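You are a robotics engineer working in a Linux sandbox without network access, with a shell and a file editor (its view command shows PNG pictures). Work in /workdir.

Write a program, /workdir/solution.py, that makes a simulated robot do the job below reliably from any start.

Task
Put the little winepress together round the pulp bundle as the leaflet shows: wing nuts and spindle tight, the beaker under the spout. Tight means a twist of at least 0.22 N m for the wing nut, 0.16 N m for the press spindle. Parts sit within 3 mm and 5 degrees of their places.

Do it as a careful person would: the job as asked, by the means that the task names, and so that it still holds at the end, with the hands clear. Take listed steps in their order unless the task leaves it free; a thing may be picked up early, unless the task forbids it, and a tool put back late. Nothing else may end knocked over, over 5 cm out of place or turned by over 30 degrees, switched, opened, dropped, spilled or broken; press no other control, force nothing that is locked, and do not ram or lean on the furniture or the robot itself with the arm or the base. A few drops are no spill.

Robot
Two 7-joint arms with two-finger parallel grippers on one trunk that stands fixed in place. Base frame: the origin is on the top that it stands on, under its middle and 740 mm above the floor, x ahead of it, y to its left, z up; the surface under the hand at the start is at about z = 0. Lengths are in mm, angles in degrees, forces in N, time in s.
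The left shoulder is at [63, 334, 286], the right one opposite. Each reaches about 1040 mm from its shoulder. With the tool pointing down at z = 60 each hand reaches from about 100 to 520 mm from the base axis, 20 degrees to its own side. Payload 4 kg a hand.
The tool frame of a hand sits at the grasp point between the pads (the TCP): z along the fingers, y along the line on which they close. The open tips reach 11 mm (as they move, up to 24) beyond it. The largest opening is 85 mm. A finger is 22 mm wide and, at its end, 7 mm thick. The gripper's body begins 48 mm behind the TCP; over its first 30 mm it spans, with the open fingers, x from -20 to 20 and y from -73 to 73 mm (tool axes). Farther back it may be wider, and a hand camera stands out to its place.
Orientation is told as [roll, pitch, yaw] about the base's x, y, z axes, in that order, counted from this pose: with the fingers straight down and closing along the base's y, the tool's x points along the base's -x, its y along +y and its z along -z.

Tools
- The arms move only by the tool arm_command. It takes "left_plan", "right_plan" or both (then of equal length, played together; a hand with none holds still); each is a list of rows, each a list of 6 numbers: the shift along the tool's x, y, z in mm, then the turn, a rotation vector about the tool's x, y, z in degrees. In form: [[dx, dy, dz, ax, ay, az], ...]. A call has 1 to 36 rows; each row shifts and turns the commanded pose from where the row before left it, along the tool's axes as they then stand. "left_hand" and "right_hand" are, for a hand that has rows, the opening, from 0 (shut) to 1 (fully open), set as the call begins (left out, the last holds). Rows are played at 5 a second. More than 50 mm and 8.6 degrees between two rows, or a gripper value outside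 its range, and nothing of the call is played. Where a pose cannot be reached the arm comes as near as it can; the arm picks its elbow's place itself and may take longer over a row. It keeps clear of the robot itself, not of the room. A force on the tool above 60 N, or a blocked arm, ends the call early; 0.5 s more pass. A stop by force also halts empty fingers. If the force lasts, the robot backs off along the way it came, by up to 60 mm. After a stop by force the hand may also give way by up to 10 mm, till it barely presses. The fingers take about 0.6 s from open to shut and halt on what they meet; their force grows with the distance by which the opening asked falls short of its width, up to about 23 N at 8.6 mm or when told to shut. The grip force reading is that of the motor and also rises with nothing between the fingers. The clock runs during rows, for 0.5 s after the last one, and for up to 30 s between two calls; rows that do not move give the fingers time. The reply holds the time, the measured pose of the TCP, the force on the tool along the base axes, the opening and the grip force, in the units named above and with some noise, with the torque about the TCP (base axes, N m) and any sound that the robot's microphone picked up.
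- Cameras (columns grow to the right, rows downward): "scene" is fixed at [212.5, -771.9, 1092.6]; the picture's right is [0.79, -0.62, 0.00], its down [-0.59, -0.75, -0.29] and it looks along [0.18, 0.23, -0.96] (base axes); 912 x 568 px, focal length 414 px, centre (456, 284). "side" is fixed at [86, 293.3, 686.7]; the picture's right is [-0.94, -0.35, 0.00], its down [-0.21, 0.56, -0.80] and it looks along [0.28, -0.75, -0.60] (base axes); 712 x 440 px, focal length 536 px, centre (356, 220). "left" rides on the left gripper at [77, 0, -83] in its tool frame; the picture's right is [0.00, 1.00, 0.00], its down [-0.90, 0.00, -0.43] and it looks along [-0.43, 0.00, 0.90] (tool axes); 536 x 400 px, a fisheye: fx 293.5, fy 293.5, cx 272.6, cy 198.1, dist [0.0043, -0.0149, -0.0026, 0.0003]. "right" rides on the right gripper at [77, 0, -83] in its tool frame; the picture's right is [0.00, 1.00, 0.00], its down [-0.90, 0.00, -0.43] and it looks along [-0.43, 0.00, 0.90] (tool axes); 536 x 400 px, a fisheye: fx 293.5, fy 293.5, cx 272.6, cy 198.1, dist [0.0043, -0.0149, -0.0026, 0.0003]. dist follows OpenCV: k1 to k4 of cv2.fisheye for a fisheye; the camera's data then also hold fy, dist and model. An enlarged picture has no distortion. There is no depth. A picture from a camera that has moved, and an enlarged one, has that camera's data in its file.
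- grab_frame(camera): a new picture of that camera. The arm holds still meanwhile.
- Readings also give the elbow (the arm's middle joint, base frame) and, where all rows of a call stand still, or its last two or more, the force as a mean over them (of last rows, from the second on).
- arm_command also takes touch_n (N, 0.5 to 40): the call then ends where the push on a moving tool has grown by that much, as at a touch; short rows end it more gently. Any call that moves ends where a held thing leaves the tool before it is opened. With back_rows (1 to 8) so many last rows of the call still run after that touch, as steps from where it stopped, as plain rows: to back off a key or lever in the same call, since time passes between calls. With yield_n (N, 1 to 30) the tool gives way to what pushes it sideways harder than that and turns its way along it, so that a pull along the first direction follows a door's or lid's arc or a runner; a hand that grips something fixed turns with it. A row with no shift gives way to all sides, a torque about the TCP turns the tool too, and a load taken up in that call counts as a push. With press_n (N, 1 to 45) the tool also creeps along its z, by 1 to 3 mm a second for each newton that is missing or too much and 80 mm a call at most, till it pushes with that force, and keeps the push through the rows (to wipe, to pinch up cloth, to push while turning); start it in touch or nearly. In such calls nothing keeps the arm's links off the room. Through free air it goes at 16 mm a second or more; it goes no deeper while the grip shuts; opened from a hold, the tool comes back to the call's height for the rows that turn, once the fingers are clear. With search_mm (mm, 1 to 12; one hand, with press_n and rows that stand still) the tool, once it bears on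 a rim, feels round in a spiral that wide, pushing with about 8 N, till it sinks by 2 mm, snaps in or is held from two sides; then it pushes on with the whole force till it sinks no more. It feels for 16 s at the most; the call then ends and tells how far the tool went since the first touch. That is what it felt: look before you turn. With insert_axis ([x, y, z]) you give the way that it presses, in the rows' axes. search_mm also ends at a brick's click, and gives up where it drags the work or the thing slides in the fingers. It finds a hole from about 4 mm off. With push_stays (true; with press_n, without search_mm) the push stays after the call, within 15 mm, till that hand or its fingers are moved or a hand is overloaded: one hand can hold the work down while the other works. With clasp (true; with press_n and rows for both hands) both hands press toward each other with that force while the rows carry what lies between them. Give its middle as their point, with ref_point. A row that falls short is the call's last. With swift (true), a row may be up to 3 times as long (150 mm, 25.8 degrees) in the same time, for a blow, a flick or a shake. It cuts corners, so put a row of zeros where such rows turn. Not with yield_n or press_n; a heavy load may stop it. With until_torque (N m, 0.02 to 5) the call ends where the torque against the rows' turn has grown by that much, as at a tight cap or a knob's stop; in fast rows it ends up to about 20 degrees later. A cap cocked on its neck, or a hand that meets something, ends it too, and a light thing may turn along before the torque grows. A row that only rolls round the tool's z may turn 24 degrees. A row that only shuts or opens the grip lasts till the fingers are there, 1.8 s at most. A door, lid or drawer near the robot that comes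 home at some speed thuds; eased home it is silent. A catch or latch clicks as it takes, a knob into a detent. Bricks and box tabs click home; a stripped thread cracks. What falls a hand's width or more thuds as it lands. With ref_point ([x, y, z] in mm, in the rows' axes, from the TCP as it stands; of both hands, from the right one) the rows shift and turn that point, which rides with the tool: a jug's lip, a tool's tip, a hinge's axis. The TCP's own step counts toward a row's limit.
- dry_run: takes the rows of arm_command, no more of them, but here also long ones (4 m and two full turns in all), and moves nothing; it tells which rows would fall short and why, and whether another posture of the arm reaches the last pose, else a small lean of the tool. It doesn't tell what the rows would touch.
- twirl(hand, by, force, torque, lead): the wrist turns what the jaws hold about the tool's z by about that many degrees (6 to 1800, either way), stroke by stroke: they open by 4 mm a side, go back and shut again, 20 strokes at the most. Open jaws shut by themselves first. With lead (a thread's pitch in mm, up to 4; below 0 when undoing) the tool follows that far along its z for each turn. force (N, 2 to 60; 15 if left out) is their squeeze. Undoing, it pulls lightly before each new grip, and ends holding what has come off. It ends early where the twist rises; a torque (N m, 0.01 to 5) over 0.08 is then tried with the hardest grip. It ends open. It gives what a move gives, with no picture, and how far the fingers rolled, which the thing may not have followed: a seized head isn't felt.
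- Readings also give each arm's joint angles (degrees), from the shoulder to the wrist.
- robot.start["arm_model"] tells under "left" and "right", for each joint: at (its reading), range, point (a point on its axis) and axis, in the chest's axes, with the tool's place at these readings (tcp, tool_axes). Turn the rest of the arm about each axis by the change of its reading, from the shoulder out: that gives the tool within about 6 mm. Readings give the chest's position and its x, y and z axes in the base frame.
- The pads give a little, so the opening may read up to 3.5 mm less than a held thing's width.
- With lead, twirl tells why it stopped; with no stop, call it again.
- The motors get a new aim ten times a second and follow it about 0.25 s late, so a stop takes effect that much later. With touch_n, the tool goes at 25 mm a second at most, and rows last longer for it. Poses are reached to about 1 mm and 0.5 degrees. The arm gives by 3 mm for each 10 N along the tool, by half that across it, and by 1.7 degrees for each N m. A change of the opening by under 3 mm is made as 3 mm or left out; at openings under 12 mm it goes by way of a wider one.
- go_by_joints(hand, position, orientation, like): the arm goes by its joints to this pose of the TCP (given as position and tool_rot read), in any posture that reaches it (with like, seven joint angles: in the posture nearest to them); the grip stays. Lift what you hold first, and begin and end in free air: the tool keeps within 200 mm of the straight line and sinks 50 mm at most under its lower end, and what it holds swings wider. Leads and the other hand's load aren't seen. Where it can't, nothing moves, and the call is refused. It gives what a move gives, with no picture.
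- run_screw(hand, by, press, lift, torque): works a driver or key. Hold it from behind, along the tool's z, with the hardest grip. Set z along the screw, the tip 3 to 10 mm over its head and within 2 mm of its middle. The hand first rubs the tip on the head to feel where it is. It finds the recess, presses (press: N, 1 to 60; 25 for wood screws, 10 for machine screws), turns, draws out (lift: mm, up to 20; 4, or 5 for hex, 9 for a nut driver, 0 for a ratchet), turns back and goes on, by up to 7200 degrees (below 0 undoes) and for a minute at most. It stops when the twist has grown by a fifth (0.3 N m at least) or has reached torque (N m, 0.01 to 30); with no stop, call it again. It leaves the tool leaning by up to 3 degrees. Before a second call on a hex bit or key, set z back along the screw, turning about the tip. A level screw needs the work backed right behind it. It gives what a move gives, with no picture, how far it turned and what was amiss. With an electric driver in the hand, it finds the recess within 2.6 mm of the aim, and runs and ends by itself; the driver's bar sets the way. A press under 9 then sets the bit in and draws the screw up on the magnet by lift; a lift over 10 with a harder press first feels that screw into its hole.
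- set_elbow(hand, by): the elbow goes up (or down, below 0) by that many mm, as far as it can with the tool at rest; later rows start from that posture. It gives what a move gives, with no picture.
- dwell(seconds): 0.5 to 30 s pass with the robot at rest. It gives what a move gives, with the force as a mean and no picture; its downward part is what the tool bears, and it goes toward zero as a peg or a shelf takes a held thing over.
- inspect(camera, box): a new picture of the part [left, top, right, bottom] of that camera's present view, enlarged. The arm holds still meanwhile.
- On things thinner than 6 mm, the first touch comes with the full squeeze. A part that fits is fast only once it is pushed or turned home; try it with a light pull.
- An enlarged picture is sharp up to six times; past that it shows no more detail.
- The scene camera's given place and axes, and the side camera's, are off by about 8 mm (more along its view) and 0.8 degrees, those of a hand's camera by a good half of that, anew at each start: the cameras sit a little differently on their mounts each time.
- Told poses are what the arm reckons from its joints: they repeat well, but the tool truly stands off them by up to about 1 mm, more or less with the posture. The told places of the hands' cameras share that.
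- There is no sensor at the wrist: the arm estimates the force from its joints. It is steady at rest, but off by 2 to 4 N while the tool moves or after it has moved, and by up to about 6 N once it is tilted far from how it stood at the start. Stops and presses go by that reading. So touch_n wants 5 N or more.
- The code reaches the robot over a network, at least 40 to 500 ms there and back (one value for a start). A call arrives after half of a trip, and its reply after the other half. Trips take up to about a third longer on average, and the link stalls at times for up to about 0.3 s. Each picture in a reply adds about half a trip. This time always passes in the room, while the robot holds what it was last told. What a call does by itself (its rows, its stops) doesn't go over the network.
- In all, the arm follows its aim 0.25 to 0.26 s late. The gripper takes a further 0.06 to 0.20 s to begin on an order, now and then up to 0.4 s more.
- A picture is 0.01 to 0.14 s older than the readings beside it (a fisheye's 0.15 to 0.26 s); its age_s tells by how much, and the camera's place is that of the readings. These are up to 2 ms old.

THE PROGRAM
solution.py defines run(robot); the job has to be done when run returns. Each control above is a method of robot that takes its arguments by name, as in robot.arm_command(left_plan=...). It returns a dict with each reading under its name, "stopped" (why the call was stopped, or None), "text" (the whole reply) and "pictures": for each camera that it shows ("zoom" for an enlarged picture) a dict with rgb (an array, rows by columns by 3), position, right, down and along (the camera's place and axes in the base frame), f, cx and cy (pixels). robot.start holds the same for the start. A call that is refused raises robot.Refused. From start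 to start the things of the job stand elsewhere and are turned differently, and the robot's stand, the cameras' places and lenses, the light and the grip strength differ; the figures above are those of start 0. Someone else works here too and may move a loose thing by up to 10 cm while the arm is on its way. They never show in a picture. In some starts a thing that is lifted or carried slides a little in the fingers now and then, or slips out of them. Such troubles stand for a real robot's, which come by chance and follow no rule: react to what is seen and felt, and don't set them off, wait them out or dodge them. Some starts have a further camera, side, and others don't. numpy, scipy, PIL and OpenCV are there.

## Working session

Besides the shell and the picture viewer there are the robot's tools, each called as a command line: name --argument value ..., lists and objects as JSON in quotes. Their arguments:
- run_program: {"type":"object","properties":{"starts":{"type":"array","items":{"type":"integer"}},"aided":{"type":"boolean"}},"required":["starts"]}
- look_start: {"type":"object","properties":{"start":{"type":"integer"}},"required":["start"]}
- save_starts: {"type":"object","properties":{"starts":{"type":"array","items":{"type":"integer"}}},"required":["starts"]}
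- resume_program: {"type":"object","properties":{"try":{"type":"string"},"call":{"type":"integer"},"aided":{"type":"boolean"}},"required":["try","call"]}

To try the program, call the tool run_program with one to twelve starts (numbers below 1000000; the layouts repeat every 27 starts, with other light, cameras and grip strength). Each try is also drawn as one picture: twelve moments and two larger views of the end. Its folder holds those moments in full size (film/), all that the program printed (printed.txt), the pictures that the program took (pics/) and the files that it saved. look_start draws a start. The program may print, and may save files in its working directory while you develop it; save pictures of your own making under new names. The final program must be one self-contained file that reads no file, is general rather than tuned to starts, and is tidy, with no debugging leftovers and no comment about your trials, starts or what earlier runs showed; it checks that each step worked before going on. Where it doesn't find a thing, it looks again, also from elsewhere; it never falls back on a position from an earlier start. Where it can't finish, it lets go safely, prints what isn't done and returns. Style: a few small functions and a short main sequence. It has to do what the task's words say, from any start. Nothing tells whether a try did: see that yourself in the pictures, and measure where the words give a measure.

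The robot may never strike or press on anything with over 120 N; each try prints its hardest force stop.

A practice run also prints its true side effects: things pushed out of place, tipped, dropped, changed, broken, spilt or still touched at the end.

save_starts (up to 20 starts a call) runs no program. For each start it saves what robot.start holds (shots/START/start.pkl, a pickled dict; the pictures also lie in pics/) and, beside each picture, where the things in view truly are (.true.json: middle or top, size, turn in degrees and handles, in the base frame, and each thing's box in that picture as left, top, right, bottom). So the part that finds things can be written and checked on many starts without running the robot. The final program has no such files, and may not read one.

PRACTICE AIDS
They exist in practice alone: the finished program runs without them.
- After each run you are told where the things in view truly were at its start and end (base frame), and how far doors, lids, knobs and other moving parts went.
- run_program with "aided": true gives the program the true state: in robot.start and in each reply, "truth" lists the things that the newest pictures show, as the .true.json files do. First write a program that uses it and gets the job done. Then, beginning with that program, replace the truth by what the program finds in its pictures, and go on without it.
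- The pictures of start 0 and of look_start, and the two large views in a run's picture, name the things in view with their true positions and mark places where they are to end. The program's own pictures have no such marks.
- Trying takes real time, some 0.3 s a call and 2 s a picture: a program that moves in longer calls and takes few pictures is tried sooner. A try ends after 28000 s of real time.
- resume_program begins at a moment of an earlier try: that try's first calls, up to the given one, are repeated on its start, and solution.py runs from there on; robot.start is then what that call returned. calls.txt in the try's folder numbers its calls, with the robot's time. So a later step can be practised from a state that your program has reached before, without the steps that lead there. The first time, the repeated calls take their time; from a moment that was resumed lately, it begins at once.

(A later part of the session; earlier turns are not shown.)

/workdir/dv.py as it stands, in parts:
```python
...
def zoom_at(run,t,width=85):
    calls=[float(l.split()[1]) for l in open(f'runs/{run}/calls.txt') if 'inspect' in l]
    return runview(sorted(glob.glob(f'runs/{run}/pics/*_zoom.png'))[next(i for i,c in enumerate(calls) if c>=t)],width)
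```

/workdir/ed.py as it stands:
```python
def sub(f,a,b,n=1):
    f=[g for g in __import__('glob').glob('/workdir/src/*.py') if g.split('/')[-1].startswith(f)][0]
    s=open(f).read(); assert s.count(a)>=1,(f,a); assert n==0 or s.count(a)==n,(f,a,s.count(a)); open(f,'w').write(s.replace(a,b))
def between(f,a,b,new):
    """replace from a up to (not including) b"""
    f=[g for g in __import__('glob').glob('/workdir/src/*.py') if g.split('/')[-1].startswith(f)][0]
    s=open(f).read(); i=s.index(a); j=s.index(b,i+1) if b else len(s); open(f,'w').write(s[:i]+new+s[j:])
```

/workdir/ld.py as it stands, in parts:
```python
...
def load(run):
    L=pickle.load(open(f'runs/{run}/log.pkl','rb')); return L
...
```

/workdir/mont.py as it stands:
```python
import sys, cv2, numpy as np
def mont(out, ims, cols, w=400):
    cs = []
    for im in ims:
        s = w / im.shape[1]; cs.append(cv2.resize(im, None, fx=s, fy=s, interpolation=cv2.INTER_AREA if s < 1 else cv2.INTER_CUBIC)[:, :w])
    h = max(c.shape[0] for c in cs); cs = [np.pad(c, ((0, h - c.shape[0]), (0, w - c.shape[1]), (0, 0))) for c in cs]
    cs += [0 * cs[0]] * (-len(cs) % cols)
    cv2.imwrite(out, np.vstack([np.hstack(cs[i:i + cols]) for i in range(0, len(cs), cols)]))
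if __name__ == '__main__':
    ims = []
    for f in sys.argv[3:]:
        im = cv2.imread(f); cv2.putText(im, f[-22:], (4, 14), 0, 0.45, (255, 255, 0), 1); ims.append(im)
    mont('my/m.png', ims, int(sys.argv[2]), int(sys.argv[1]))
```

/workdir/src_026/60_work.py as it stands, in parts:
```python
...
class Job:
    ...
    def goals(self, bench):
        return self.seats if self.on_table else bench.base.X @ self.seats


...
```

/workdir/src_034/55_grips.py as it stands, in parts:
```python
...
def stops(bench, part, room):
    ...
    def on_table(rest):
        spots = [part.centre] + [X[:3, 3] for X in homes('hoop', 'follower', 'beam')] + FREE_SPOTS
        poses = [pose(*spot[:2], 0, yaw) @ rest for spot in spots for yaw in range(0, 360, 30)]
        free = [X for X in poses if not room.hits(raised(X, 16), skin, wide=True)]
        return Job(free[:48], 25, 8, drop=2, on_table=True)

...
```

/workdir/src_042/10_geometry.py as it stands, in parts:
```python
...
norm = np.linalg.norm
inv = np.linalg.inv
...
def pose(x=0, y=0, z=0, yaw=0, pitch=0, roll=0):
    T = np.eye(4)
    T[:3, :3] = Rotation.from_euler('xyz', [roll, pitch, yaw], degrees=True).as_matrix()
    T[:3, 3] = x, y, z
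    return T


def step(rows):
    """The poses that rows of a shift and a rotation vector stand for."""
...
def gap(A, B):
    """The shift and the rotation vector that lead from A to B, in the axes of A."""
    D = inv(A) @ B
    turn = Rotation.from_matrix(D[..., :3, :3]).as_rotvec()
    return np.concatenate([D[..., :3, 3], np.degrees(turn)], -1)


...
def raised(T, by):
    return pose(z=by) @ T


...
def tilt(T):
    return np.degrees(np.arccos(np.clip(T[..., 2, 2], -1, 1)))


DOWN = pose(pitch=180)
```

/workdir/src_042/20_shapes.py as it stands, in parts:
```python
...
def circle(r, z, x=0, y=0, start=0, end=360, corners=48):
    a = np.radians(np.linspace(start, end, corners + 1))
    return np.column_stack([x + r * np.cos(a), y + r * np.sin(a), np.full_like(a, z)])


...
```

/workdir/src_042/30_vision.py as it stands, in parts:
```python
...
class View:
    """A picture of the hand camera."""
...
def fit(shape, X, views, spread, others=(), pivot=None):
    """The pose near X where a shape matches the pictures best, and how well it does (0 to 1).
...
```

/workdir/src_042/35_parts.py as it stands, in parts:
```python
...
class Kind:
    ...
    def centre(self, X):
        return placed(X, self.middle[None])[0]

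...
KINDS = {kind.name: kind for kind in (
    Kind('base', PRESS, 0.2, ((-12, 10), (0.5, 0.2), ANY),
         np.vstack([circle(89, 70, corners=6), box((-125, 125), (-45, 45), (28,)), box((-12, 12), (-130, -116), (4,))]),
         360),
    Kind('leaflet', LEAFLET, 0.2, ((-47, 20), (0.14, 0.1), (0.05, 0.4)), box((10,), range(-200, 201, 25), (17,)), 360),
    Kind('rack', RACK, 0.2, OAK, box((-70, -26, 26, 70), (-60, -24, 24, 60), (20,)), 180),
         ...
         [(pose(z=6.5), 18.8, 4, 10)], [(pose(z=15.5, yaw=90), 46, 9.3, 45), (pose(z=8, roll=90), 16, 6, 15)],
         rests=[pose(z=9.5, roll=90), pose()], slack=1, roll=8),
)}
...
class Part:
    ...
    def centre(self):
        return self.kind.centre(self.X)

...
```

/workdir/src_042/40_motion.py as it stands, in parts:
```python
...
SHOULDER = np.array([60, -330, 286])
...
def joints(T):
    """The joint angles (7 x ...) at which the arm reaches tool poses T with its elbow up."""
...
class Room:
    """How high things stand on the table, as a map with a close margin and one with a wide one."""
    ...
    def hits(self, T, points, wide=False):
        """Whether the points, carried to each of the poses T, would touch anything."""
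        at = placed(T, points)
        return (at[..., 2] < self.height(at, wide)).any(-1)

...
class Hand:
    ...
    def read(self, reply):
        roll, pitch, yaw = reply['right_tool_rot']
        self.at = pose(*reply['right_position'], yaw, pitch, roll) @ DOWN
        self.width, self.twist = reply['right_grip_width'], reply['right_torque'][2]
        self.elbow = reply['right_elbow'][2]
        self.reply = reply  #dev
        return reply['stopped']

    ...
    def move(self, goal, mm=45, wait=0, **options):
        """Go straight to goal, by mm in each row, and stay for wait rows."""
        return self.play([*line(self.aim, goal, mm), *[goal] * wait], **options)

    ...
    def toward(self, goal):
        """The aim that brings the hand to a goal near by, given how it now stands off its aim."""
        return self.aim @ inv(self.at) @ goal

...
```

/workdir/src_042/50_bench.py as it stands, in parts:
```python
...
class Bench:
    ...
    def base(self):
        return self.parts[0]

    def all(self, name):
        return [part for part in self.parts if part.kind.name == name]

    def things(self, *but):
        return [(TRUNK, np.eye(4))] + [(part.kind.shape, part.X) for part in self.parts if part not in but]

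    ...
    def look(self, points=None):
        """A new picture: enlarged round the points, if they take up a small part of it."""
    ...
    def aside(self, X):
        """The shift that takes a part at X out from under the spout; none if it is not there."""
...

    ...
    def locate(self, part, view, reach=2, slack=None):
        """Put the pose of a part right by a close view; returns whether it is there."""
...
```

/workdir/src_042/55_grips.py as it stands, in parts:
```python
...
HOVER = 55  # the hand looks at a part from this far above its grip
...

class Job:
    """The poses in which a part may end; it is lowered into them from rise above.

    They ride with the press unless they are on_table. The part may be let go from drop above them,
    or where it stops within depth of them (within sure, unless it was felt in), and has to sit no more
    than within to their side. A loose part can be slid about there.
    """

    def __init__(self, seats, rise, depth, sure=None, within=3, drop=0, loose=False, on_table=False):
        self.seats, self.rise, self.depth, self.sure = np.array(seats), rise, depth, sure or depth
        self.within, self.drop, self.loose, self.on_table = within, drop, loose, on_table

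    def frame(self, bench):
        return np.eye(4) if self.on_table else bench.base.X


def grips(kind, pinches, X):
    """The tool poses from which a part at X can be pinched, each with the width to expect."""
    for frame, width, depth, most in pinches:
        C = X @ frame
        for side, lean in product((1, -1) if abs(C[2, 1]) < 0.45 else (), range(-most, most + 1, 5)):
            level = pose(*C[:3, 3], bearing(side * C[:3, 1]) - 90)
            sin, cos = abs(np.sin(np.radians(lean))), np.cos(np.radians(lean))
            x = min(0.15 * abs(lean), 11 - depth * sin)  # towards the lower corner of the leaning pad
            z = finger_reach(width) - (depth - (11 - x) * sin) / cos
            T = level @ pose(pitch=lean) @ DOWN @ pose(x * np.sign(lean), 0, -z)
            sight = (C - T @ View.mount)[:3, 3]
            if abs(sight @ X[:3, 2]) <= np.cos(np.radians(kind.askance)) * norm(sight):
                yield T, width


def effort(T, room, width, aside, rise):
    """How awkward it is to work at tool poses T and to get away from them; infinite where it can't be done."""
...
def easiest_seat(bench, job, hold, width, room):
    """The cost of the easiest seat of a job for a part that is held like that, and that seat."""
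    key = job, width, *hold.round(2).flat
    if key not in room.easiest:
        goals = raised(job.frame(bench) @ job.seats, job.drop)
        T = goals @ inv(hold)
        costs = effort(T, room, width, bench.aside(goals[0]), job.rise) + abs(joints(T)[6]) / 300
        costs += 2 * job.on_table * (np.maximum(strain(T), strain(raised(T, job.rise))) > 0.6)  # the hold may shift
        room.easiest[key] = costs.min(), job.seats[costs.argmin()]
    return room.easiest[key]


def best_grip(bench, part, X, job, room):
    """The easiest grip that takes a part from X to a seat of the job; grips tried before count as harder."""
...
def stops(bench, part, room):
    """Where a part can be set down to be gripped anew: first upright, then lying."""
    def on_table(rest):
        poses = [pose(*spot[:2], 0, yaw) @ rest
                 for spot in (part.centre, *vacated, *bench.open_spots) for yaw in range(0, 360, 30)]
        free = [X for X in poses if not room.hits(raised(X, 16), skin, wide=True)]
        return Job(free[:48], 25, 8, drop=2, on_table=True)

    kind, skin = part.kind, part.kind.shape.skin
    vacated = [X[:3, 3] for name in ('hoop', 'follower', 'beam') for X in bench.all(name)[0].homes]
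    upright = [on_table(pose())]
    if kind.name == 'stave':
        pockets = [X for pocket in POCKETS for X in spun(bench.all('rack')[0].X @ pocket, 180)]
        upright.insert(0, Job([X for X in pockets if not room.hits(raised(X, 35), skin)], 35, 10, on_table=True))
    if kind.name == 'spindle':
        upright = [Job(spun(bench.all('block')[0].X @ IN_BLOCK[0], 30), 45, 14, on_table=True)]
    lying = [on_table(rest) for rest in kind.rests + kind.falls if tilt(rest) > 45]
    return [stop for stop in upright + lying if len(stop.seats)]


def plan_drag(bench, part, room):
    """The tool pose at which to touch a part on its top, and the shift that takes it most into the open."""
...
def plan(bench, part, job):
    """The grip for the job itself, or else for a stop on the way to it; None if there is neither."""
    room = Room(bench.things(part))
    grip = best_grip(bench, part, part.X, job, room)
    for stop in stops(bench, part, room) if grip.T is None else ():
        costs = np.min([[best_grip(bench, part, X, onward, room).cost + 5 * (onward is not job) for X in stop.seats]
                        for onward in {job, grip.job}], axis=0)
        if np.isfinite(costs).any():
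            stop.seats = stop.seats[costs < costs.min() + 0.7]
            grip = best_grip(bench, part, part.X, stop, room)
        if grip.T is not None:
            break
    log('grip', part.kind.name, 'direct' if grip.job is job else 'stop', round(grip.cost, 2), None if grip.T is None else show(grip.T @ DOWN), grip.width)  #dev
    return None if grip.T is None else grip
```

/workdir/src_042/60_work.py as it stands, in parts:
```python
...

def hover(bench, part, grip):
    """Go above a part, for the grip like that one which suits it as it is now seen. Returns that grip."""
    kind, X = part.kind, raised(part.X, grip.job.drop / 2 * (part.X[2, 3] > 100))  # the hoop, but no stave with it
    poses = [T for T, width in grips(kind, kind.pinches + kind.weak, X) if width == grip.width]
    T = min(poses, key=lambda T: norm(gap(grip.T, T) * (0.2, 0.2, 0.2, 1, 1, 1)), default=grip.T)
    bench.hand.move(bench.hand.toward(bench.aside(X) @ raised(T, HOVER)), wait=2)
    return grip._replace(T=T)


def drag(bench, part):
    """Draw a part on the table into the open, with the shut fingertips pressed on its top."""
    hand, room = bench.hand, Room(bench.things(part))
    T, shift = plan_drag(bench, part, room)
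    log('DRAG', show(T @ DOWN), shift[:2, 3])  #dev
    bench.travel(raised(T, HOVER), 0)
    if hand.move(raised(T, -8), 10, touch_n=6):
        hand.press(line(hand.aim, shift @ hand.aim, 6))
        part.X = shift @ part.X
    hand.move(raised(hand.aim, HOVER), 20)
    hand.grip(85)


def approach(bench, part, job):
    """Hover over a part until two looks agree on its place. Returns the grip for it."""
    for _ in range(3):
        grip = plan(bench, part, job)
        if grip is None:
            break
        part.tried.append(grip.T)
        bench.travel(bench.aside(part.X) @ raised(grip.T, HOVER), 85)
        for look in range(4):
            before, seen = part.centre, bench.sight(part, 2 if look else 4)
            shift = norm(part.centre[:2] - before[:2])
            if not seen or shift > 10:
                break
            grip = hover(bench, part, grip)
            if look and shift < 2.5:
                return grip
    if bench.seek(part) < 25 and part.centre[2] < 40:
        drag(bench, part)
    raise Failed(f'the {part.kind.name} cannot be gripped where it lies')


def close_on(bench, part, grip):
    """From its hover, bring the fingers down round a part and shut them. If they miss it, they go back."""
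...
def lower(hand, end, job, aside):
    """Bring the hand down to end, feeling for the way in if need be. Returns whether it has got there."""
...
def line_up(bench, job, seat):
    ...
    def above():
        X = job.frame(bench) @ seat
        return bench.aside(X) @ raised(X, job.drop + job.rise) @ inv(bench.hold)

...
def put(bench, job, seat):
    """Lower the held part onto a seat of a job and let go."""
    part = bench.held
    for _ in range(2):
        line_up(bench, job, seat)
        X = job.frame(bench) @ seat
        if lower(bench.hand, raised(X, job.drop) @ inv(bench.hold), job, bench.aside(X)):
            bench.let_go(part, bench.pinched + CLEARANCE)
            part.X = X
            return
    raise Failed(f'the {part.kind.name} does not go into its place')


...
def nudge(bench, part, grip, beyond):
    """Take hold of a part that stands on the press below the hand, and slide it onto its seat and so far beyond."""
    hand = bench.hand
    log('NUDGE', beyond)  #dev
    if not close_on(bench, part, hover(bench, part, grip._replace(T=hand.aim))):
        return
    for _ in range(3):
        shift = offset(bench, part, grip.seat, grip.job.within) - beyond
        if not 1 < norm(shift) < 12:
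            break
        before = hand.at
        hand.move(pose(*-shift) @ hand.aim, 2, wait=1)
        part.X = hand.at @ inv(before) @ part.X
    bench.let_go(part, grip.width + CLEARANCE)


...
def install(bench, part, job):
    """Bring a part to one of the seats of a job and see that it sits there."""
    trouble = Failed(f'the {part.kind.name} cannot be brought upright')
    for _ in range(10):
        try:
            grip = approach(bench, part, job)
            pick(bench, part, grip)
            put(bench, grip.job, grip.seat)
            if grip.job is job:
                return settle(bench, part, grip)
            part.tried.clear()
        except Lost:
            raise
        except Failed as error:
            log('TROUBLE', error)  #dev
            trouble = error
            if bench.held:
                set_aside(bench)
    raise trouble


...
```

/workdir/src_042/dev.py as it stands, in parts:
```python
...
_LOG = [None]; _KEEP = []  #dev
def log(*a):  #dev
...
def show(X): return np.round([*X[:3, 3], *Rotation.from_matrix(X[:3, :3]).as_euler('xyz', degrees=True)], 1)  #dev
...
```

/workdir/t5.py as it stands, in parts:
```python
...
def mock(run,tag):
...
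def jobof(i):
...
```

```bash
cd /workdir && cat src/30_vision.py | sed -n 1,150p; cat dv.py; ls runs/042_start120/pics | sed -n '1,4p;290,296p'
```

```text
# ---------------------------------------------------------------- pictures

def camera_pose(picture):
    T = np.eye(4)
    T[:3] = np.column_stack([picture[key] for key in ('right', 'down', 'along', 'position')])
    return T


def to_pixels(lens, points):
    """Where points given in the camera's axes show in its picture."""
    xy, depth = points[..., :2], points[..., 2:]
    if lens.get('model') == 'fisheye':
        r = np.hypot(xy[..., :1], xy[..., 1:]) + 1e-9
        angle = np.minimum(np.arctan2(r, depth), 1.3)
        xy = xy / r * angle * np.polyval([*lens['dist'][::-1], 1], angle ** 2)
    else:
        xy = xy / np.maximum(depth, 1)
    return xy * (lens['f'], lens.get('fy', lens['f'])) + (lens['cx'], lens['cy'])


def sample(image, pixels):
    flat = pixels.reshape(-1, pixels.shape[-2], 2).astype(np.float32)
    values = cv2.remap(image, flat, None, cv2.INTER_LINEAR, borderMode=cv2.BORDER_REPLICATE)
    return values.reshape(pixels.shape[:-1] + image.shape[2:])


def blurred(image, sigma):
    return cv2.GaussianBlur(image, (0, 0), sigma)


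def edge_field(image):
    """For each pixel the doubled direction across its edge: a vector of length 1 on a clear one."""
    gx, gy = (cv2.Sobel(blurred(image, 0.7), -1, *d) for d in ((1, 0), (0, 1)))
    energy = (gx ** 2 + gy ** 2).sum(2)
    scale = cv2.dilate(energy, np.ones((3, 3))) + 0.02 + 4 * np.median(energy)
    return np.dstack([(gx ** 2 - gy ** 2).sum(2), (2 * gx * gy).sum(2)]) / scale[..., None]


def doubled(normals):
    x, y = normals.T
    return np.column_stack([x * x - y * y, 2 * x * y])


class View:
    """A picture of the hand camera."""

    mount = np.eye(4)  # the camera on the tool, as told
    error = np.eye(4)  # how it truly stands off that

    def __init__(self, picture, width, load=()):
        self.lens, self.told = picture, camera_pose(picture)
        self.tool = self.told @ inv(View.mount)
        self.riders = [(gripper(round(width)), self.tool, 1)] + [(shape, self.tool @ X, 3) for shape, X in load]
        self.image = np.log(picture['rgb'].astype(np.float32) + 25)
        self.field = edge_field(self.image)

    @property
    def camera(self):
        return self.told @ View.error

    def pixels(self, X, points):
        return to_pixels(self.lens, placed(inv(self.camera) @ X, points))

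    def shows(self, points, things=()):
        """Which points are in the picture, and hidden neither by the gripper nor by things."""
        uv, eye = self.pixels(np.eye(4), points), self.camera[:3, 3]
        free = ((uv > 4) & (uv < np.array(self.image.shape[1::-1]) - 5)).all(1)
        for shape, X, grown in self.riders + [(*thing, -0.4) for thing in things]:
            free[free] = ~shape.hides(placed(inv(X), points[free]), placed(inv(X), eye[None])[0], grown)
        return free

    def edges(self, shape, X, others):
        """The edge points of a shape at X that show, and the normals of the edges in the picture."""
        points, ways = shape.outline((inv(X) @ self.camera)[:3, 3])
        shown = self.shows(placed(X, points), [(shape, X), *others])
        points, ways = points[shown], ways[shown]
        along = self.pixels(X, points + 0.1 * ways) - self.pixels(X, points)
        return points, along[:, ::-1] * (1, -1) / (norm(along, axis=1, keepdims=True) + 1e-9)

    def offsets(self, uv, normals, reach):
        """How far along their normals the nearest edges lie from uv, and how much each is worth."""
        t = np.arange(-reach - 1.5, reach + 1.6, 0.5)
        at = uv[:, None] + t[:, None] * normals[:, None]
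        profile = sum(sample(self.image, at + s * normals[:, None, ::-1] * (1, -1)) for s in (-1.5, 0, 1.5)) / 3
        slope = norm(profile[:, 4:] - profile[:, :-4], axis=2)
        left, mid, right, t = slope[:, :-2], slope[:, 1:-1], slope[:, 2:], t[3:-3]
        peaks = np.where((mid >= left) & (mid > right), mid, 0)
        best = np.arange(len(uv)), (np.sqrt(peaks) * np.exp(-(t / reach) ** 2)).argmax(1)
        offset = t[best[1]] + 0.25 * ((left - right) / np.minimum(left - 2 * mid + right, -1e-6))[best].clip(-1, 1)
        return offset, peaks[best] ** 2 / (peaks[best] ** 2 + 0.004) / (1 + (3 * offset / reach) ** 2)


def agreement(views, edges, poses, blur=0.7):
    """How well edge points, carried to each of the poses, lie on like edges of the pictures."""
    total = sum((sample(blurred(view.field, blur), view.pixels(poses, points)) * doubled(normals)).sum((-1, -2))
                for view, (points, normals) in zip(views, edges) if len(points))
    return total / max(30, sum(len(points) for points, _ in edges)) + np.zeros(poses.shape[:-2])


def match(shape, X, views, others):
    return float(agreement(views, [view.edges(shape, X, others) for view in views], X))


def clearest(views, points, others):
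    """The three views that show the points best."""
    return sorted(views, key=lambda view: norm(view.camera[:3, 3] - points.mean(0)) / 500
                  - view.shows(points, others).mean())[:3]


def refine(shape, views, others, place, d, spread):
    """Gauss-Newton steps that draw the edges of a shape at place(d) onto those in the pictures."""
    for reach in (4, 3, 2, 2):
        matrix, vector = np.diag(spread ** -2.0), -d / spread ** 2
        poses = place(d + np.vstack([np.zeros(6), 0.05 * np.eye(6)]))
        for view in views:
            points, normals = view.edges(shape, poses[0], others)
            if len(points):
                uv = view.pixels(poses, points)
                offset, weight = view.offsets(uv[0], normals, reach)
                slopes = ((uv[1:] - uv[0]) * normals).sum(2) / 0.05
                matrix += slopes * weight @ slopes.T
                vector += slopes * weight @ offset
        d = d + np.linalg.solve(matrix, vector)
    return d


def fit(shape, X, views, spread, others=(), pivot=None):
    """The pose near X where a shape matches the pictures best, and how well it does (0 to 1).

    spread tells how far off X may be, along and about the axes of pivot (or its own).
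    """
    pivot, spread = X if pivot is None else pivot, np.maximum(spread, 0.01)
    random = np.random.default_rng(0)

    def place(d):
        return pivot @ step(d) @ inv(pivot) @ X

    best = np.zeros((1, 6))
    for share in (1, 0.45, 0.2, 0.1):
        edges = [view.edges(shape, place(best[0]), others) for view in views]
        every = sum(len(points) for points, _ in edges) // 200 + 1
        edges = [(points[::every], normals[::every]) for points, normals in edges]
        view, points = max(zip(views, (points for points, _ in edges)), key=lambda pair: len(pair[1]))
        if len(points) < 4:
            return X, 0
        noise = random.normal(size=(1200, 6)) * spread * share
        scatter = view.pixels(place(best[0] + noise[:50]), points).std(0).mean()
        tries = np.vstack([best, np.resize(best, noise.shape) + noise])
import glob,json
exec(''.join(open(f).read() for f in sorted(glob.glob('src/[0-9]*.py')))+open('src/dev.py').read())
from mont import mont
def pic_of(reply): return list(reply['pictures'].values())[0]
def set_mount(start):
    s=pickle.load(open(f'shots/{start%27}/start.pkl','rb')); r,p,y=s['right_tool_rot']
    View.mount=inv(pose(*s['right_position'],y,p,r)@DOWN)@camera_pose(s['pictures']['right']); View.error=np.eye(4)
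def draw(view,items,others=(),txt='',scale=1):
    im=cv2.resize(view.lens['rgb'][:,:,::-1].copy(),None,fx=scale,fy=scale,interpolation=cv2.INTER_CUBIC)
    for shape,X in items:
        for u in view.pixels(X,view.edges(shape,X,others)[0]):
            cv2.circle(im,tuple(int(round(((c+.5)*scale-.5)*16)) for c in u),10,(0,255,0),-1,cv2.LINE_AA,4)
    cv2.putText(im,txt,(3,18),0,0.55,(0,255,255),2)
    return im
def truth(s):
    out={}
    for cam in ('scene','side','right','left'):
        try: d=json.load(open(f'shots/{s%27}/pics/000_{cam}.true.json'))
        except Exception: continue
        for t in d['things']: out[(t['name'],tuple(t['centre']))]=t
    return list(out.values())
def runview(f,width=85):
    d=json.load(open(f[:-4]+'.json')); d['rgb']=cv2.imread(f)[:,:,::-1]; return View(d,width)
def dataset(s):
    d=sorted(glob.glob(f'runs/01[5-9]_start{s}'))[0]
    fs=sorted(glob.glob(d+'/pics/*_right.png')); j=json.load(open(fs[0][:-4]+'.json'))
    st=pickle.load(open(f'shots/{s%27}/start.pkl','rb'))
    set_mount(s)
    return [runview(f) for f in fs[1:]],[runview(f) for f in sorted(glob.glob(d+'/pics/*_zoom.png'))]
def true_base(s):
    t=[t for t in truth(s) if t['name']=='winepress base'][0]
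    return pose(*t['centre'][:2],0,t['yaw'])@pose(0,27.5)
def zoom_at(run,t,width=85):
    calls=[float(l.split()[1]) for l in open(f'runs/{run}/calls.txt') if 'inspect' in l]
    return runview(sorted(glob.glob(f'runs/{run}/pics/*_zoom.png'))[next(i for i,c in enumerate(calls) if c>=t)],width)
000_left.json
000_left.png
000_right.json
000_right.png
762_zoom.png
767_zoom.json
767_zoom.png
769_zoom.json
769_zoom.png
773_zoom.json
773_zoom.png
```

```bash
cd /workdir && cat > t39.py <<'E'
exec(open('dv.py').read())
import re
_LOG[0]=open('/dev/null','w')
K=KINDS['nut']
for d in sorted(glob.glob('runs/04[12]_start*')):
    run=d[5:]; st=pickle.load(open(f'{d}/state_survey.pkl','rb')); View.error,View.mount=st[1],st[2]
    t=0; first=False; nstop=0
    for l in open(d+'/log.txt'):
        w=l.split()
        if w[0]=='t': t=float(w[1])
        if w[0]=='STATE': nstop=0
        if l.startswith('grip nut stop'): first=True; nstop+=1; lean=[float(x) for x in re.findall(r'-?\d+\.?\d*',l)][5]
        if l.startswith('locate nut') and first:
            first=False
            v=[float(x) for x in re.findall(r'-?\d+\.?\d*',l)]
            if abs(v[4]-90)>10 or v[0]<0.3: continue
            X=pose(*v[1:4],v[6],v[5],v[4]); P=X@inv(step(v[7:13])); view=zoom_at(run,t)
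            out=[]
            for roll in (8,16):
                K.roll=roll; Y,q=K.fit(P,[view],[],4); out.append(f'{roll}: {q:.2f} {show(Y)[4]:5.1f}')
            K.roll=4
            for r in (-17,0,17):
                Y,q=K.fit(pose(*P[:3,3],show(P)[5],r,90),[view],[],4); out.append(f'[{r}] {q:.2f} {show(Y)[4]:5.1f}')
            if nstop>1 or abs(v[5])>4: print(run[-3:],nstop,lean,'prior %5.1f'%show(P)[4],' | '.join(out),flush=True)
E
python3 t39.py
```

```text
109 2 -45.0 prior   0.3 8: 0.48 -16.6 | 16: 0.48 -16.7 | [-17] 0.48 -16.7 | [0] 0.30   3.2 | [17] 0.28  13.9
109 4 -40.0 prior  16.6 8: 0.48  17.6 | 16: 0.49  17.6 | [-17] 0.24 -16.0 | [0] 0.31  -3.7 | [17] 0.49  17.5
110 2 45.0 prior   0.0 8: 0.36  -3.8 | 16: 0.37  -1.1 | [-17] 0.38 -13.9 | [0] 0.37  -3.2 | [17] 0.44  17.8
110 2 -45.0 prior  -0.0 8: 0.41 -17.5 | 16: 0.42 -17.5 | [-17] 0.41 -17.6 | [0] 0.28   2.8 | [17] 0.27   3.2
110 3 -45.0 prior -17.6 8: 0.42 -17.5 | 16: 0.42 -17.4 | [-17] 0.42 -17.5 | [0] 0.37 -16.3 | [17] 0.23  17.8
111 2 -45.0 prior  -0.0 8: 0.45  17.6 | 16: 0.46  17.6 | [-17] 0.25 -22.1 | [0] 0.29   3.3 | [17] 0.46  17.6
111 3 -5.0 prior  17.3 8: 0.53  18.1 | 16: 0.54  17.8 | [-17] 0.36  -7.0 | [0] 0.38  10.5 | [17] 0.53  18.2
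111 4 45.0 prior   0.0 8: 0.40   2.3 | 16: 0.32 -21.7 | [-17] 0.36 -17.8 | [0] 0.38  -0.1 | [17] 0.46  18.1
115 2 45.0 prior  -0.0 8: 0.36   7.1 | 16: 0.36 -13.8 | [-17] 0.45 -18.4 | [0] 0.35  -5.1 | [17] 0.34  13.8
117 2 -45.0 prior  -0.0 8: 0.48 -17.5 | 16: 0.49 -17.2 | [-17] 0.49 -17.2 | [0] 0.49 -16.8 | [17] 0.26  20.7
113 2 45.0 prior   0.0 8: 0.41   7.4 | 16: 0.39  -5.0 | [-17] 0.40 -14.9 | [0] 0.39  -4.7 | [17] 0.48  17.8
113 3 -0.0 prior -13.5 8: 0.50 -17.5 | 16: 0.50 -17.8 | [-17] 0.50 -17.7 | [0] 0.38  -2.5 | [17] 0.32   8.0
113 4 -40.0 prior  -0.0 8: 0.30  -5.0 | 16: 0.44 -17.8 | [-17] 0.44 -17.8 | [0] 0.30  -3.4 | [17] 0.28  11.0
113 5 -35.0 prior  17.2 8: 0.44  16.8 | 16: 0.43  16.3 | [-17] 0.25 -15.5 | [0] 0.30  -3.3 | [17] 0.44  16.6
113 6 -30.0 prior  18.2 8: 0.44  17.2 | 16: 0.44  17.3 | [-17] 0.28  -8.3 | [0] 0.44  16.7 | [17] 0.44  17.2
113 7 -40.0 prior  17.3 8: 0.43  17.3 | 16: 0.44  16.9 | [-17] 0.25 -27.0 | [0] 0.30   2.9 | [17] 0.44  16.6
113 2 45.0 prior  -0.0 8: 0.39  -3.3 | 16: 0.48  18.2 | [-17] 0.39 -18.0 | [0] 0.41  -5.3 | [17] 0.48  18.4
120 2 45.0 prior  -0.0 8: 0.40  -1.6 | 16: 0.38  -5.9 | [-17] 0.47 -18.1 | [0] 0.39   2.2 | [17] 0.39   8.5
120 4 -0.0 prior  18.2 8: 0.51  17.0 | 16: 0.51  17.9 | [-17] 0.29 -18.0 | [0] 0.34   0.9 | [17] 0.49  19.0
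120 5 45.0 prior   0.0 8: 0.37   3.2 | 16: 0.37   7.6 | [-17] 0.34 -14.4 | [0] 0.38  -3.3 | [17] 0.44  19.6
120 7 -40.0 prior -16.6 8: 0.41 -17.1 | 16: 0.41 -17.1 | [-17] 0.42 -17.3 | [0] 0.30  -3.0 | [17] 0.28   1.3
121 2 -45.0 prior   0.0 8: 0.41 -17.0 | 16: 0.42 -17.1 | [-17] 0.41 -17.1 | [0] 0.28  -8.9 | [17] 0.24  11.3
123 1 45.0 prior  12.3 8: 0.49   6.2 | 16: 0.47  12.3 | [-17] 0.49  -6.7 | [0] 0.46  -1.4 | [17] 0.48  12.6
128 2 45.0 prior  -0.0 8: 0.36 -15.4 | 16: 0.45 -19.6 | [-17] 0.45 -18.2 | [0] 0.37   3.5 | [17] 0.36  14.7
128 3 45.0 prior  15.3 8: 0.44  18.2 | 16: 0.44  17.4 | [-17] 0.33  -8.7 | [0] 0.36  -4.7 | [17] 0.44  17.9
128 1 15.0 prior   7.4 8: 0.43   3.5 | 16: 0.43   2.2 | [-17] 0.35 -17.5 | [0] 0.42  -2.7 | [17] 0.43   5.8
128 2 -45.0 prior   0.0 8: 0.42 -17.1 | 16: 0.43 -17.5 | [-17] 0.43 -17.1 | [0] 0.41 -16.8 | [17] 0.24  11.5
```

```bash
cd /workdir && cat > e17.py <<'E'
exec(open('ed.py').read())
between('55','class Job:','def grips(','''class Job:
    """The poses in which a part may end; it is lowered into them from rise above.

    They ride with the press unless they are on_table. The part may be let go from drop above them and
    tipped by cant, or where it stops within depth of them (within sure, unless it was felt in), and has to
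    sit no more than within to their side. A loose part can be slid about there.
    """

    def __init__(self, seats, rise, depth, sure=None, within=3, drop=0, cant=np.eye(4), loose=False, on_table=False):
        self.seats, self.rise, self.depth, self.sure = np.array(seats), rise, depth, sure or depth
        self.within, self.drop, self.cant, self.loose, self.on_table = within, drop, cant, loose, on_table
        self.extra = 0  # what each seat costs beyond the effort of working there

    def frame(self, bench):
        return np.eye(4) if self.on_table else bench.base.X

    def release(self, bench, seat):
        """The pose in which a part is let go for a seat."""
        return raised(self.frame(bench) @ seat @ self.cant, self.drop)


''')
sub('55','''        C = X @ frame
''','''        C = X @ frame
        most = 10 if abs(C[2, 1]) * width > 8 else most  # the corner of a leaning pad misses a slanting part
''')
sub('55','''        goals = raised(job.frame(bench) @ job.seats, job.drop)
        T = goals @ inv(hold)
        costs = effort(T, room, width, bench.aside(goals[0]), job.rise) + abs(joints(T)[6]) / 300
''','''        goals = job.release(bench, job.seats)
        T = goals @ inv(hold)
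        costs = job.extra + effort(T, room, width, bench.aside(goals[0]), job.rise) + abs(joints(T)[6]) / 300
''')
sub('55','def on_table(rest):','def on_table(rest, cant=np.eye(4)):')
sub('55','drop=2, on_table=True)','drop=2, cant=cant, on_table=True)')
sub('55','''    if kind.name == 'spindle':
''','''    if kind.name == 'nut':  # it rights itself from such a tilt
        upright += [on_table(pose(), pose(z=4, roll=roll)) for roll in (25, -25)]
    if kind.name == 'spindle':
''')
between('55','        costs = np.min([[best_grip',"        if grip.T is not None:",'''        stop.extra = norm(stop.seats[:, :2, 3] - part.centre[:2], axis=1) / 200 + np.min(
            [[best_grip(bench, part, X, onward, room).cost + 5 * (onward is not job) for X in stop.seats]
             for onward in {job, grip.job}], axis=0)
        if np.isfinite(stop.extra).any():
            stop.extra -= stop.extra.min()
            grip = best_grip(bench, part, part.X, stop, room)
''')
between('60','def hover(','def drag(','''def hover(bench, part, grip):
    """Go above a part, for the grip like that one which suits it as it is now seen. Returns that grip, if any."""
    kind, X = part.kind, raised(part.X, grip.job.drop / 2 * (part.X[2, 3] > 100))  # the hoop, but no stave with it
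    poses = [T for T, width in grips(kind, kind.pinches + kind.weak, X)
             if width == grip.width and norm(gap(grip.T, T)[3:]) < 20]
    if not poses:
        return None
    T = min(poses, key=lambda T: norm(gap(grip.T, T) * (0.2, 0.2, 0.2, 1, 1, 1)))
    bench.hand.move(bench.hand.toward(bench.aside(X) @ raised(T, HOVER)), wait=2)
    return grip._replace(T=T)


''')
sub('60','''            if not seen or shift > 10:
                break
            grip = hover(bench, part, grip)
            if look''','''            grip = seen and shift < 10 and hover(bench, part, grip)
            if not grip:
                break
            if look''')
sub('60','''        X = job.frame(bench) @ seat
        return bench.aside(X) @ raised(X, job.drop + job.rise) @ inv(bench.hold)''','''        X = job.release(bench, seat)
        return bench.aside(X) @ raised(X, job.rise) @ inv(bench.hold)''')
sub('60','lower(bench.hand, raised(X, job.drop) @ inv(bench.hold), job','lower(bench.hand, job.release(bench, seat) @ inv(bench.hold), job')
sub('60','''    hand = bench.hand
    log('NUDGE', beyond)  #dev
    if not close_on(bench, part, hover(bench, part, grip._replace(T=hand.aim))):
''','''    hand, grip = bench.hand, hover(bench, part, grip._replace(T=bench.hand.aim))
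    log('NUDGE', beyond)  #dev
    if not (grip and close_on(bench, part, grip)):
''')
sub('60','''            part.tried.clear()
''','''            bench.locate(part, bench.look(part.skin), 4)  # it may have rolled
            part.tried.clear()
''')
sub('35','slack=1, roll=8)','slack=1, roll=12)')
E
python3 e17.py && cat > t40.py <<'E'
exec(open('t5.py').read().split("if __name__")[0])
import re
for d in sorted(glob.glob('runs/04[12]_start*')):
    run=d[5:]; out=[]
    if not os.path.exists(f'{d}/state_beam0.pkl'): continue
    b=mock(run,'beam0'); n,job=jobof(6)
    for p in b.all(n):
        for roll in (0,17.5):
            X0=p.X; p.X=pose(*X0[:3,3],show(X0)[5],roll,90) if tilt(X0)>45 else X0
            t=time.time(); s=''
            for k in range(3):
                g=plan(b,p,job)
                if g is None: s+='NONE'; break
                end=g.job.release(b,g.seat)@inv(p.X)@g.T
                if g.job is job: s+='D'; break
                s+=f'S{tilt(g.seat):.0f}c{tilt(g.job.cant):.0f} w{g.width} l{180-tilt(g.T):.0f}/{180-tilt(end):.0f} d{norm((g.seat-p.X)[:2,3]):.0f} > '
                p.X=g.seat if tilt(g.seat)<45 else pose(*g.seat[:3,3],show(g.seat)[5],17.5,90)
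            out.append(s+f' {time.time()-t:.0f}s'); p.X=X0
    print(run[-3:]," | ".join(out),flush=True)
E
time python3 t40.py
```

```text
106 D 0s | D 0s | S0c0 w46 l45/45 d318 > D 0s | NONE 2s
108 S0c0 w46 l40/50 d344 > D 0s | NONE 2s | S0c0 w46 l45/45 d409 > D 0s | NONE 2s
109 S0c0 w46 l45/45 d11 > D 0s | S0c25 w46 l10/56 d156 > D 1s | S0c0 w46 l40/50 d263 > D 0s | S0c25 w46 l10/56 d263 > D 1s
110 S0c25 w46 l5/60 d11 > D 1s | S0c25 w46 l5/61 d11 > D 1s | S0c0 w46 l25/65 d192 > D 0s | S0c25 w46 l10/56 d11 > D 1s
111 S0c0 w46 l45/45 d183 > D 0s | S0c25 w46 l10/56 d11 > D 1s | S0c25 w46 l15/50 d11 > D 1s | S0c25 w46 l10/56 d11 > D 1s
112 S0c0 w46 l45/45 d11 > D 0s | S0c25 w46 l10/56 d11 > D 1s | S0c0 w46 l25/65 d11 > D 0s | S0c25 w46 l10/56 d11 > D 1s
114 S0c0 w46 l40/50 d174 > D 0s | S0c25 w46 l10/56 d174 > D 1s | S0c0 w46 l35/55 d163 > D 0s | S0c25 w46 l10/56 d11 > D 1s
115 S0c25 w46 l15/50 d11 > D 1s | S0c25 w46 l5/61 d11 > D 1s | S0c0 w46 l35/55 d310 > D 0s | S0c25 w46 l10/56 d11 > D 1s
116 S0c0 w46 l40/50 d11 > D 0s | S0c25 w46 l10/56 d11 > D 1s | S0c0 w46 l35/55 d11 > D 0s | S0c25 w46 l10/56 d11 > D 1s
117 NONE 3s | NONE 3s | S0c0 w46 l25/65 d11 > D 0s | S0c25 w46 l10/56 d11 > D 1s
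118 S0c0 w46 l40/50 d250 > D 0s | S0c25 w46 l10/56 d250 > D 1s | S0c0 w46 l45/45 d11 > D 0s | S0c25 w46 l10/56 d11 > D 1s
113 S0c25 w46 l20/45 d11 > D 1s | S0c25 w46 l10/56 d99 > D 1s | NONE 2s | NONE 2s
119 S0c0 w46 l40/50 d498 > D 0s | S0c25 w46 l10/56 d498 > D 1s | S0c0 w46 l45/45 d11 > D 0s | S0c25 w46 l10/56 d11 > D 1s
120 S0c0 w46 l45/45 d186 > D 0s | S0c25 w46 l10/56 d11 > D 1s | S0c25 w46 l15/50 d320 > D 1s | S0c25 w46 l5/61 d11 > D 1s
121 S0c0 w46 l25/65 d11 > D 0s | S0c25 w46 l10/56 d11 > D 1s | NONE 2s | NONE 2s
122 S0c0 w46 l45/45 d363 > D 0s | NONE 2s | S0c0 w46 l45/45 d11 > D 0s | NONE 2s
123 S0c0 w46 l35/55 d265 > D 0s | S0c25 w46 l5/61 d265 > D 1s | S0c0 w46 l45/45 d11 > D 0s | S0c25 w46 l10/56 d11 > D 1s
124 NONE 2s | NONE 2s | S0c0 w46 l45/45 d11 > D 0s | S0c25 w46 l10/56 d11 > D 1s
125 S0c0 w46 l40/50 d264 > D 0s | S0c25 w46 l10/56 d264 > D 1s | S0c0 w46 l45/45 d11 > D 0s | S0c25 w46 l10/56 d11 > D 1s
126 S0c0 w46 l45/45 d226 > D 0s | S0c25 w46 l10/56 d226 > D 1s | S0c0 w46 l35/55 d317 > D 0s | S0c25 w46 l10/56 d317 > D 1s
127 S0c0 w46 l35/55 d11 > D 0s | S0c25 w46 l10/56 d11 > D 1s | S0c0 w46 l35/55 d11 > D 0s | S0c25 w46 l10/56 d11 > D 1s
128 NONE 2s | NONE 2s | NONE 2s | NONE 2s
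129 S0c0 w46 l35/55 d540 > D 0s | S0c25 w46 l10/56 d540 > D 1s | S0c0 w46 l35/55 d279 > D 0s | S0c25 w46 l10/56 d279 > D 1s
real	1m29.403s
user	1m26.086s
sys	0m0.551s
```

```bash
cd /workdir && cat > e18.py <<'E'
exec(open('ed.py').read())
sub('55','''        poses = [pose(*spot[:2], 0, yaw) @ rest
                 for spot in (part.centre, *vacated, *bench.open_spots) for yaw in range(0, 360, 30)]
''','''        poses = [pose(*spot[:2], 0, yaw) @ rest for spot in spots for yaw in range(0, 360, 30)]
''')
sub('55','free[:48]','free[:60]')
sub('55','''    upright = [on_table(pose())]
''','''    spots = sorted((part.centre, *vacated, *bench.open_spots), key=lambda spot: norm(spot - part.centre))
    upright = [on_table(pose())]
''')
between('55','    room = Room(bench.things(part))\n    grip = best_grip',"    log('grip'",'''    room, further = Room(bench.things(part)), [job]
    grip = best_grip(bench, part, part.X, job, room)
    for stop in stops(bench, part, room) if grip.T is None else ():
        costs = norm(stop.seats[:, :2, 3] - part.centre[:2], axis=1) / 200 + np.min(
            [[best_grip(bench, part, X, onward, room).cost + 5 * (onward is not job) for X in stop.seats]
             for onward in further], axis=0)
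        if np.isfinite(costs).any():
            stop.extra = costs - costs.min()
            grip = best_grip(bench, part, part.X, stop, room)
            further.append(stop)
        if grip.T is not None:
            break
''')
E
python3 e18.py && sed -i "s/b=mock(run,'beam0');/b=mock(run,'beam0'); b.open_spots=[s for s in np.vstack([circle(r, 0, *SHOULDER[:2], -80, 48, 8) for r in (400, 330, 470, 540)]) if not Room(b.things()).hits(pose(*s[:2],5),circle(40,0),True) and s[1]>-850];/" t40.py && time python3 t40.py
```

```text
106 D 0s | D 0s | S0c0 w46 l45/45 d318 > D 0s | NONE 4s
108 S0c0 w46 l40/50 d344 > D 0s | S90c0 w46 l10/20 d23 > S0c25 w46 l10/56 d333 > D 5s | S0c0 w46 l45/45 d409 > D 0s | S90c0 w16 l15/2 d410 > S0c25 w46 l10/56 d11 > D 5s
109 S0c0 w46 l45/45 d11 > D 0s | S0c25 w46 l10/56 d156 > D 1s | S0c0 w46 l40/50 d263 > D 0s | S0c25 w46 l10/56 d263 > D 1s
110 S0c25 w46 l5/60 d11 > D 1s | S0c25 w46 l5/61 d11 > D 1s | S0c0 w46 l25/65 d192 > D 0s | S0c25 w46 l10/56 d11 > D 1s
111 S0c0 w46 l45/45 d183 > D 0s | S0c25 w46 l10/56 d11 > D 1s | S0c25 w46 l15/50 d11 > D 1s | S0c25 w46 l10/56 d11 > D 1s
112 S0c0 w46 l45/45 d11 > D 0s | S0c25 w46 l10/56 d11 > D 1s | S0c0 w46 l25/65 d11 > D 0s | S0c25 w46 l10/56 d11 > D 1s
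114 S0c0 w46 l40/50 d174 > D 0s | S0c25 w46 l10/56 d174 > D 1s | S0c0 w46 l35/55 d163 > D 0s | S0c25 w46 l10/56 d11 > D 1s
115 S0c25 w46 l15/50 d11 > D 1s | S0c25 w46 l5/61 d11 > D 1s | S0c0 w46 l35/55 d310 > D 0s | S0c25 w46 l10/56 d11 > D 1s
116 S0c0 w46 l40/50 d11 > D 0s | S0c25 w46 l10/56 d11 > D 1s | S0c0 w46 l35/55 d11 > D 0s | S0c25 w46 l10/56 d11 > D 1s
117 S90c0 w16 l15/15 d185 > S0c25 w46 l10/56 d11 > D 6s | S90c0 w16 l15/33 d8 > S0c25 w46 l10/56 d184 > D 6s | S0c0 w46 l25/65 d11 > D 0s | S0c25 w46 l10/56 d11 > D 1s
118 S0c0 w46 l40/50 d250 > D 0s | S0c25 w46 l10/56 d250 > D 1s | S0c0 w46 l45/45 d11 > D 0s | S0c25 w46 l10/56 d11 > D 1s
113 S0c25 w46 l20/45 d11 > D 1s | S0c25 w46 l10/56 d99 > D 1s | S90c0 w46 l20/20 d6 > S0c25 w46 l10/56 d351 > D 5s | S90c0 w46 l10/20 d6 > S0c25 w46 l10/56 d351 > D 5s
119 S0c0 w46 l40/50 d498 > D 1s | S0c25 w46 l10/56 d498 > D 1s | S0c0 w46 l45/45 d11 > D 0s | S0c25 w46 l10/56 d11 > D 1s
120 S0c0 w46 l45/45 d186 > D 0s | S0c25 w46 l10/56 d11 > D 1s | S0c25 w46 l15/50 d320 > D 1s | S0c25 w46 l5/61 d11 > D 1s
121 S0c0 w46 l25/65 d11 > D 0s | S0c25 w46 l10/56 d11 > D 1s | S90c0 w46 l15/15 d301 > S0c25 w46 l10/56 d11 > D 5s | S90c0 w46 l10/20 d16 > S0c25 w46 l10/56 d307 > D 5s
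122 S0c0 w46 l45/45 d363 > D 0s | NONE 4s | S0c0 w46 l45/45 d11 > D 0s | S90c0 w16 l5/12 d19 > S0c25 w46 l5/61 d11 > D 5s
123 S0c0 w46 l35/55 d265 > D 0s | S0c25 w46 l5/61 d265 > D 1s | S0c0 w46 l45/45 d11 > D 0s | S0c25 w46 l10/56 d11 > D 1s
124 S90c0 w46 l5/5 d11 > S0c25 w46 l10/56 d11 > D 6s | S90c0 w46 l0/17 d11 > S0c25 w46 l10/56 d11 > D 6s | S0c0 w46 l45/45 d11 > D 0s | S0c25 w46 l10/56 d11 > D 1s
125 S0c0 w46 l40/50 d264 > D 0s | S0c25 w46 l10/56 d264 > D 1s | S0c0 w46 l45/45 d11 > D 0s | S0c25 w46 l10/56 d11 > D 1s
126 S0c0 w46 l45/45 d226 > D 0s | S0c25 w46 l10/56 d226 > D 2s | S0c0 w46 l35/55 d317 > D 1s | S0c25 w46 l10/56 d317 > D 1s
127 S0c0 w46 l35/55 d11 > D 0s | S0c25 w46 l10/56 d11 > D 1s | S0c0 w46 l35/55 d11 > D 0s | S0c25 w46 l10/56 d11 > D 1s
128 S90c0 w46 l15/15 d173 > S0c25 w46 l10/56 d11 > D 5s | S90c0 w46 l10/20 d194 > S0c25 w46 l10/56 d11 > D 6s | S90c0 w46 l20/20 d13 > S0c25 w46 l10/56 d340 > D 5s | S90c0 w46 l10/20 d13 > S0c25 w46 l10/56 d340 > D 6s
129 S0c0 w46 l35/55 d540 > D 0s | S0c25 w46 l10/56 d540 > D 1s | S0c0 w46 l35/55 d279 > D 0s | S0c25 w46 l10/56 d279 > D 1s
real	2m28.868s
user	2m18.948s
sys	0m2.522s
```

```bash
cd /workdir && cat > t41.py <<'E'
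exec(open('t5.py').read().split("if __name__")[0])
def opens(b): b.open_spots=[s for s in np.vstack([circle(r, 0, *SHOULDER[:2], -80, 48, 8) for r in (400, 330, 470, 540)]) if not Room(b.things()).hits(pose(*s[:2],5),circle(40,0),True) and s[1]>-850]
for run,i in (('041_start106',1),('042_start122',0)):
    b=mock(run,'beam0'); p=b.all('nut')[i]; p.X=pose(*p.X[:3,3],show(p.X)[5],17.5,90)
    try: T,s=plan_drag(b,p,Room(b.things(p))); print(run,show(p.X),show(T@DOWN),s[:2,3])
    except Lost as e: print(run,e)
for d in sorted(glob.glob('runs/04[12]_start*')):
    run=d[5:]; out=[]
    if not os.path.exists(f'{d}/state_tightnut1.pkl'): continue
    b=mock(run,'tightnut1'); n,job=jobof(8); opens(b)
    p=b.all(n)[0]
    if tilt(p.X)<45: continue
    for roll in (0,13):
            X0=p.X; p.X=pose(*X0[:3,3],show(X0)[5],roll,90)
            t=time.time(); s=''
            for k in range(3):
                g=plan(b,p,job)
                if g is None: s+='NONE'; break
                end=g.job.release(b,g.seat)@inv(p.X)@g.T
                if g.job is job: s+='D'; break
                s+=f'S{tilt(g.seat):.0f} w{g.width} l{180-tilt(g.T):.0f}/{180-tilt(end):.0f} d{norm((g.seat-p.X)[:2,3]):.0f} > '
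                p.X=g.seat
            out.append(s+f' {time.time()-t:.0f}s'); p.X=X0
    print(run[-3:]," | ".join(out),flush=True)
E
time python3 t41.py
```

```text
041_start106 [ 135.9 -418.5    7.3   90.    17.5   -8.7] [ 140.2 -440.1   37.6    0.   -30.   120. ] [ 49.5 -49.5]
042_start122 [ 245.7 -252.3   10.1   90.    17.5    5.7] [ 260.  -265.    42.8    0.   -15.   160. ] [64.7 26.8]
106 D 0s | S0 w13 l35/55 d217 > D 0s
108 D 0s | S0 w13 l35/55 d192 > D 0s
109 D 0s | S0 w13 l35/55 d191 > D 0s
110 S90 w56 l5/5 d43 > D 2s | S90 w56 l5/14 d43 > D 2s
111 S90 w13 l20/20 d167 > D 2s | S90 w13 l20/24 d167 > D 2s
112 D 0s | S0 w13 l35/55 d214 > D 0s
114 S90 w56 l5/5 d28 > D 2s | S90 w56 l5/14 d205 > D 2s
115 D 0s | S0 w13 l35/55 d127 > D 0s
116 D 0s | S0 w13 l35/55 d289 > D 0s
117 D 0s | S0 w13 l35/55 d231 > D 0s
118 D 0s | S0 w13 l35/55 d236 > D 0s
113 D 0s | S0 w13 l35/55 d214 > D 0s
119 D 0s | S0 w13 l40/50 d174 > D 0s
120 S90 w56 l5/5 d46 > D 2s | S90 w56 l0/13 d207 > D 2s
121 S90 w56 l5/5 d123 > D 2s | S90 w56 l5/14 d123 > D 2s
122 NONE 6s | NONE 6s
123 D 0s | S0 w13 l40/50 d352 > D 0s
125 NONE 5s | NONE 5s
126 S90 w56 l15/15 d235 > D 2s | S90 w56 l10/16 d255 > D 2s
128 D 0s | S0 w13 l35/55 d375 > D 0s
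129 S90 w56 l15/15 d158 > D 2s | S90 w56 l10/16 d32 > D 2s
real	1m3.602s
user	1m0.816s
sys	0m0.140s
```

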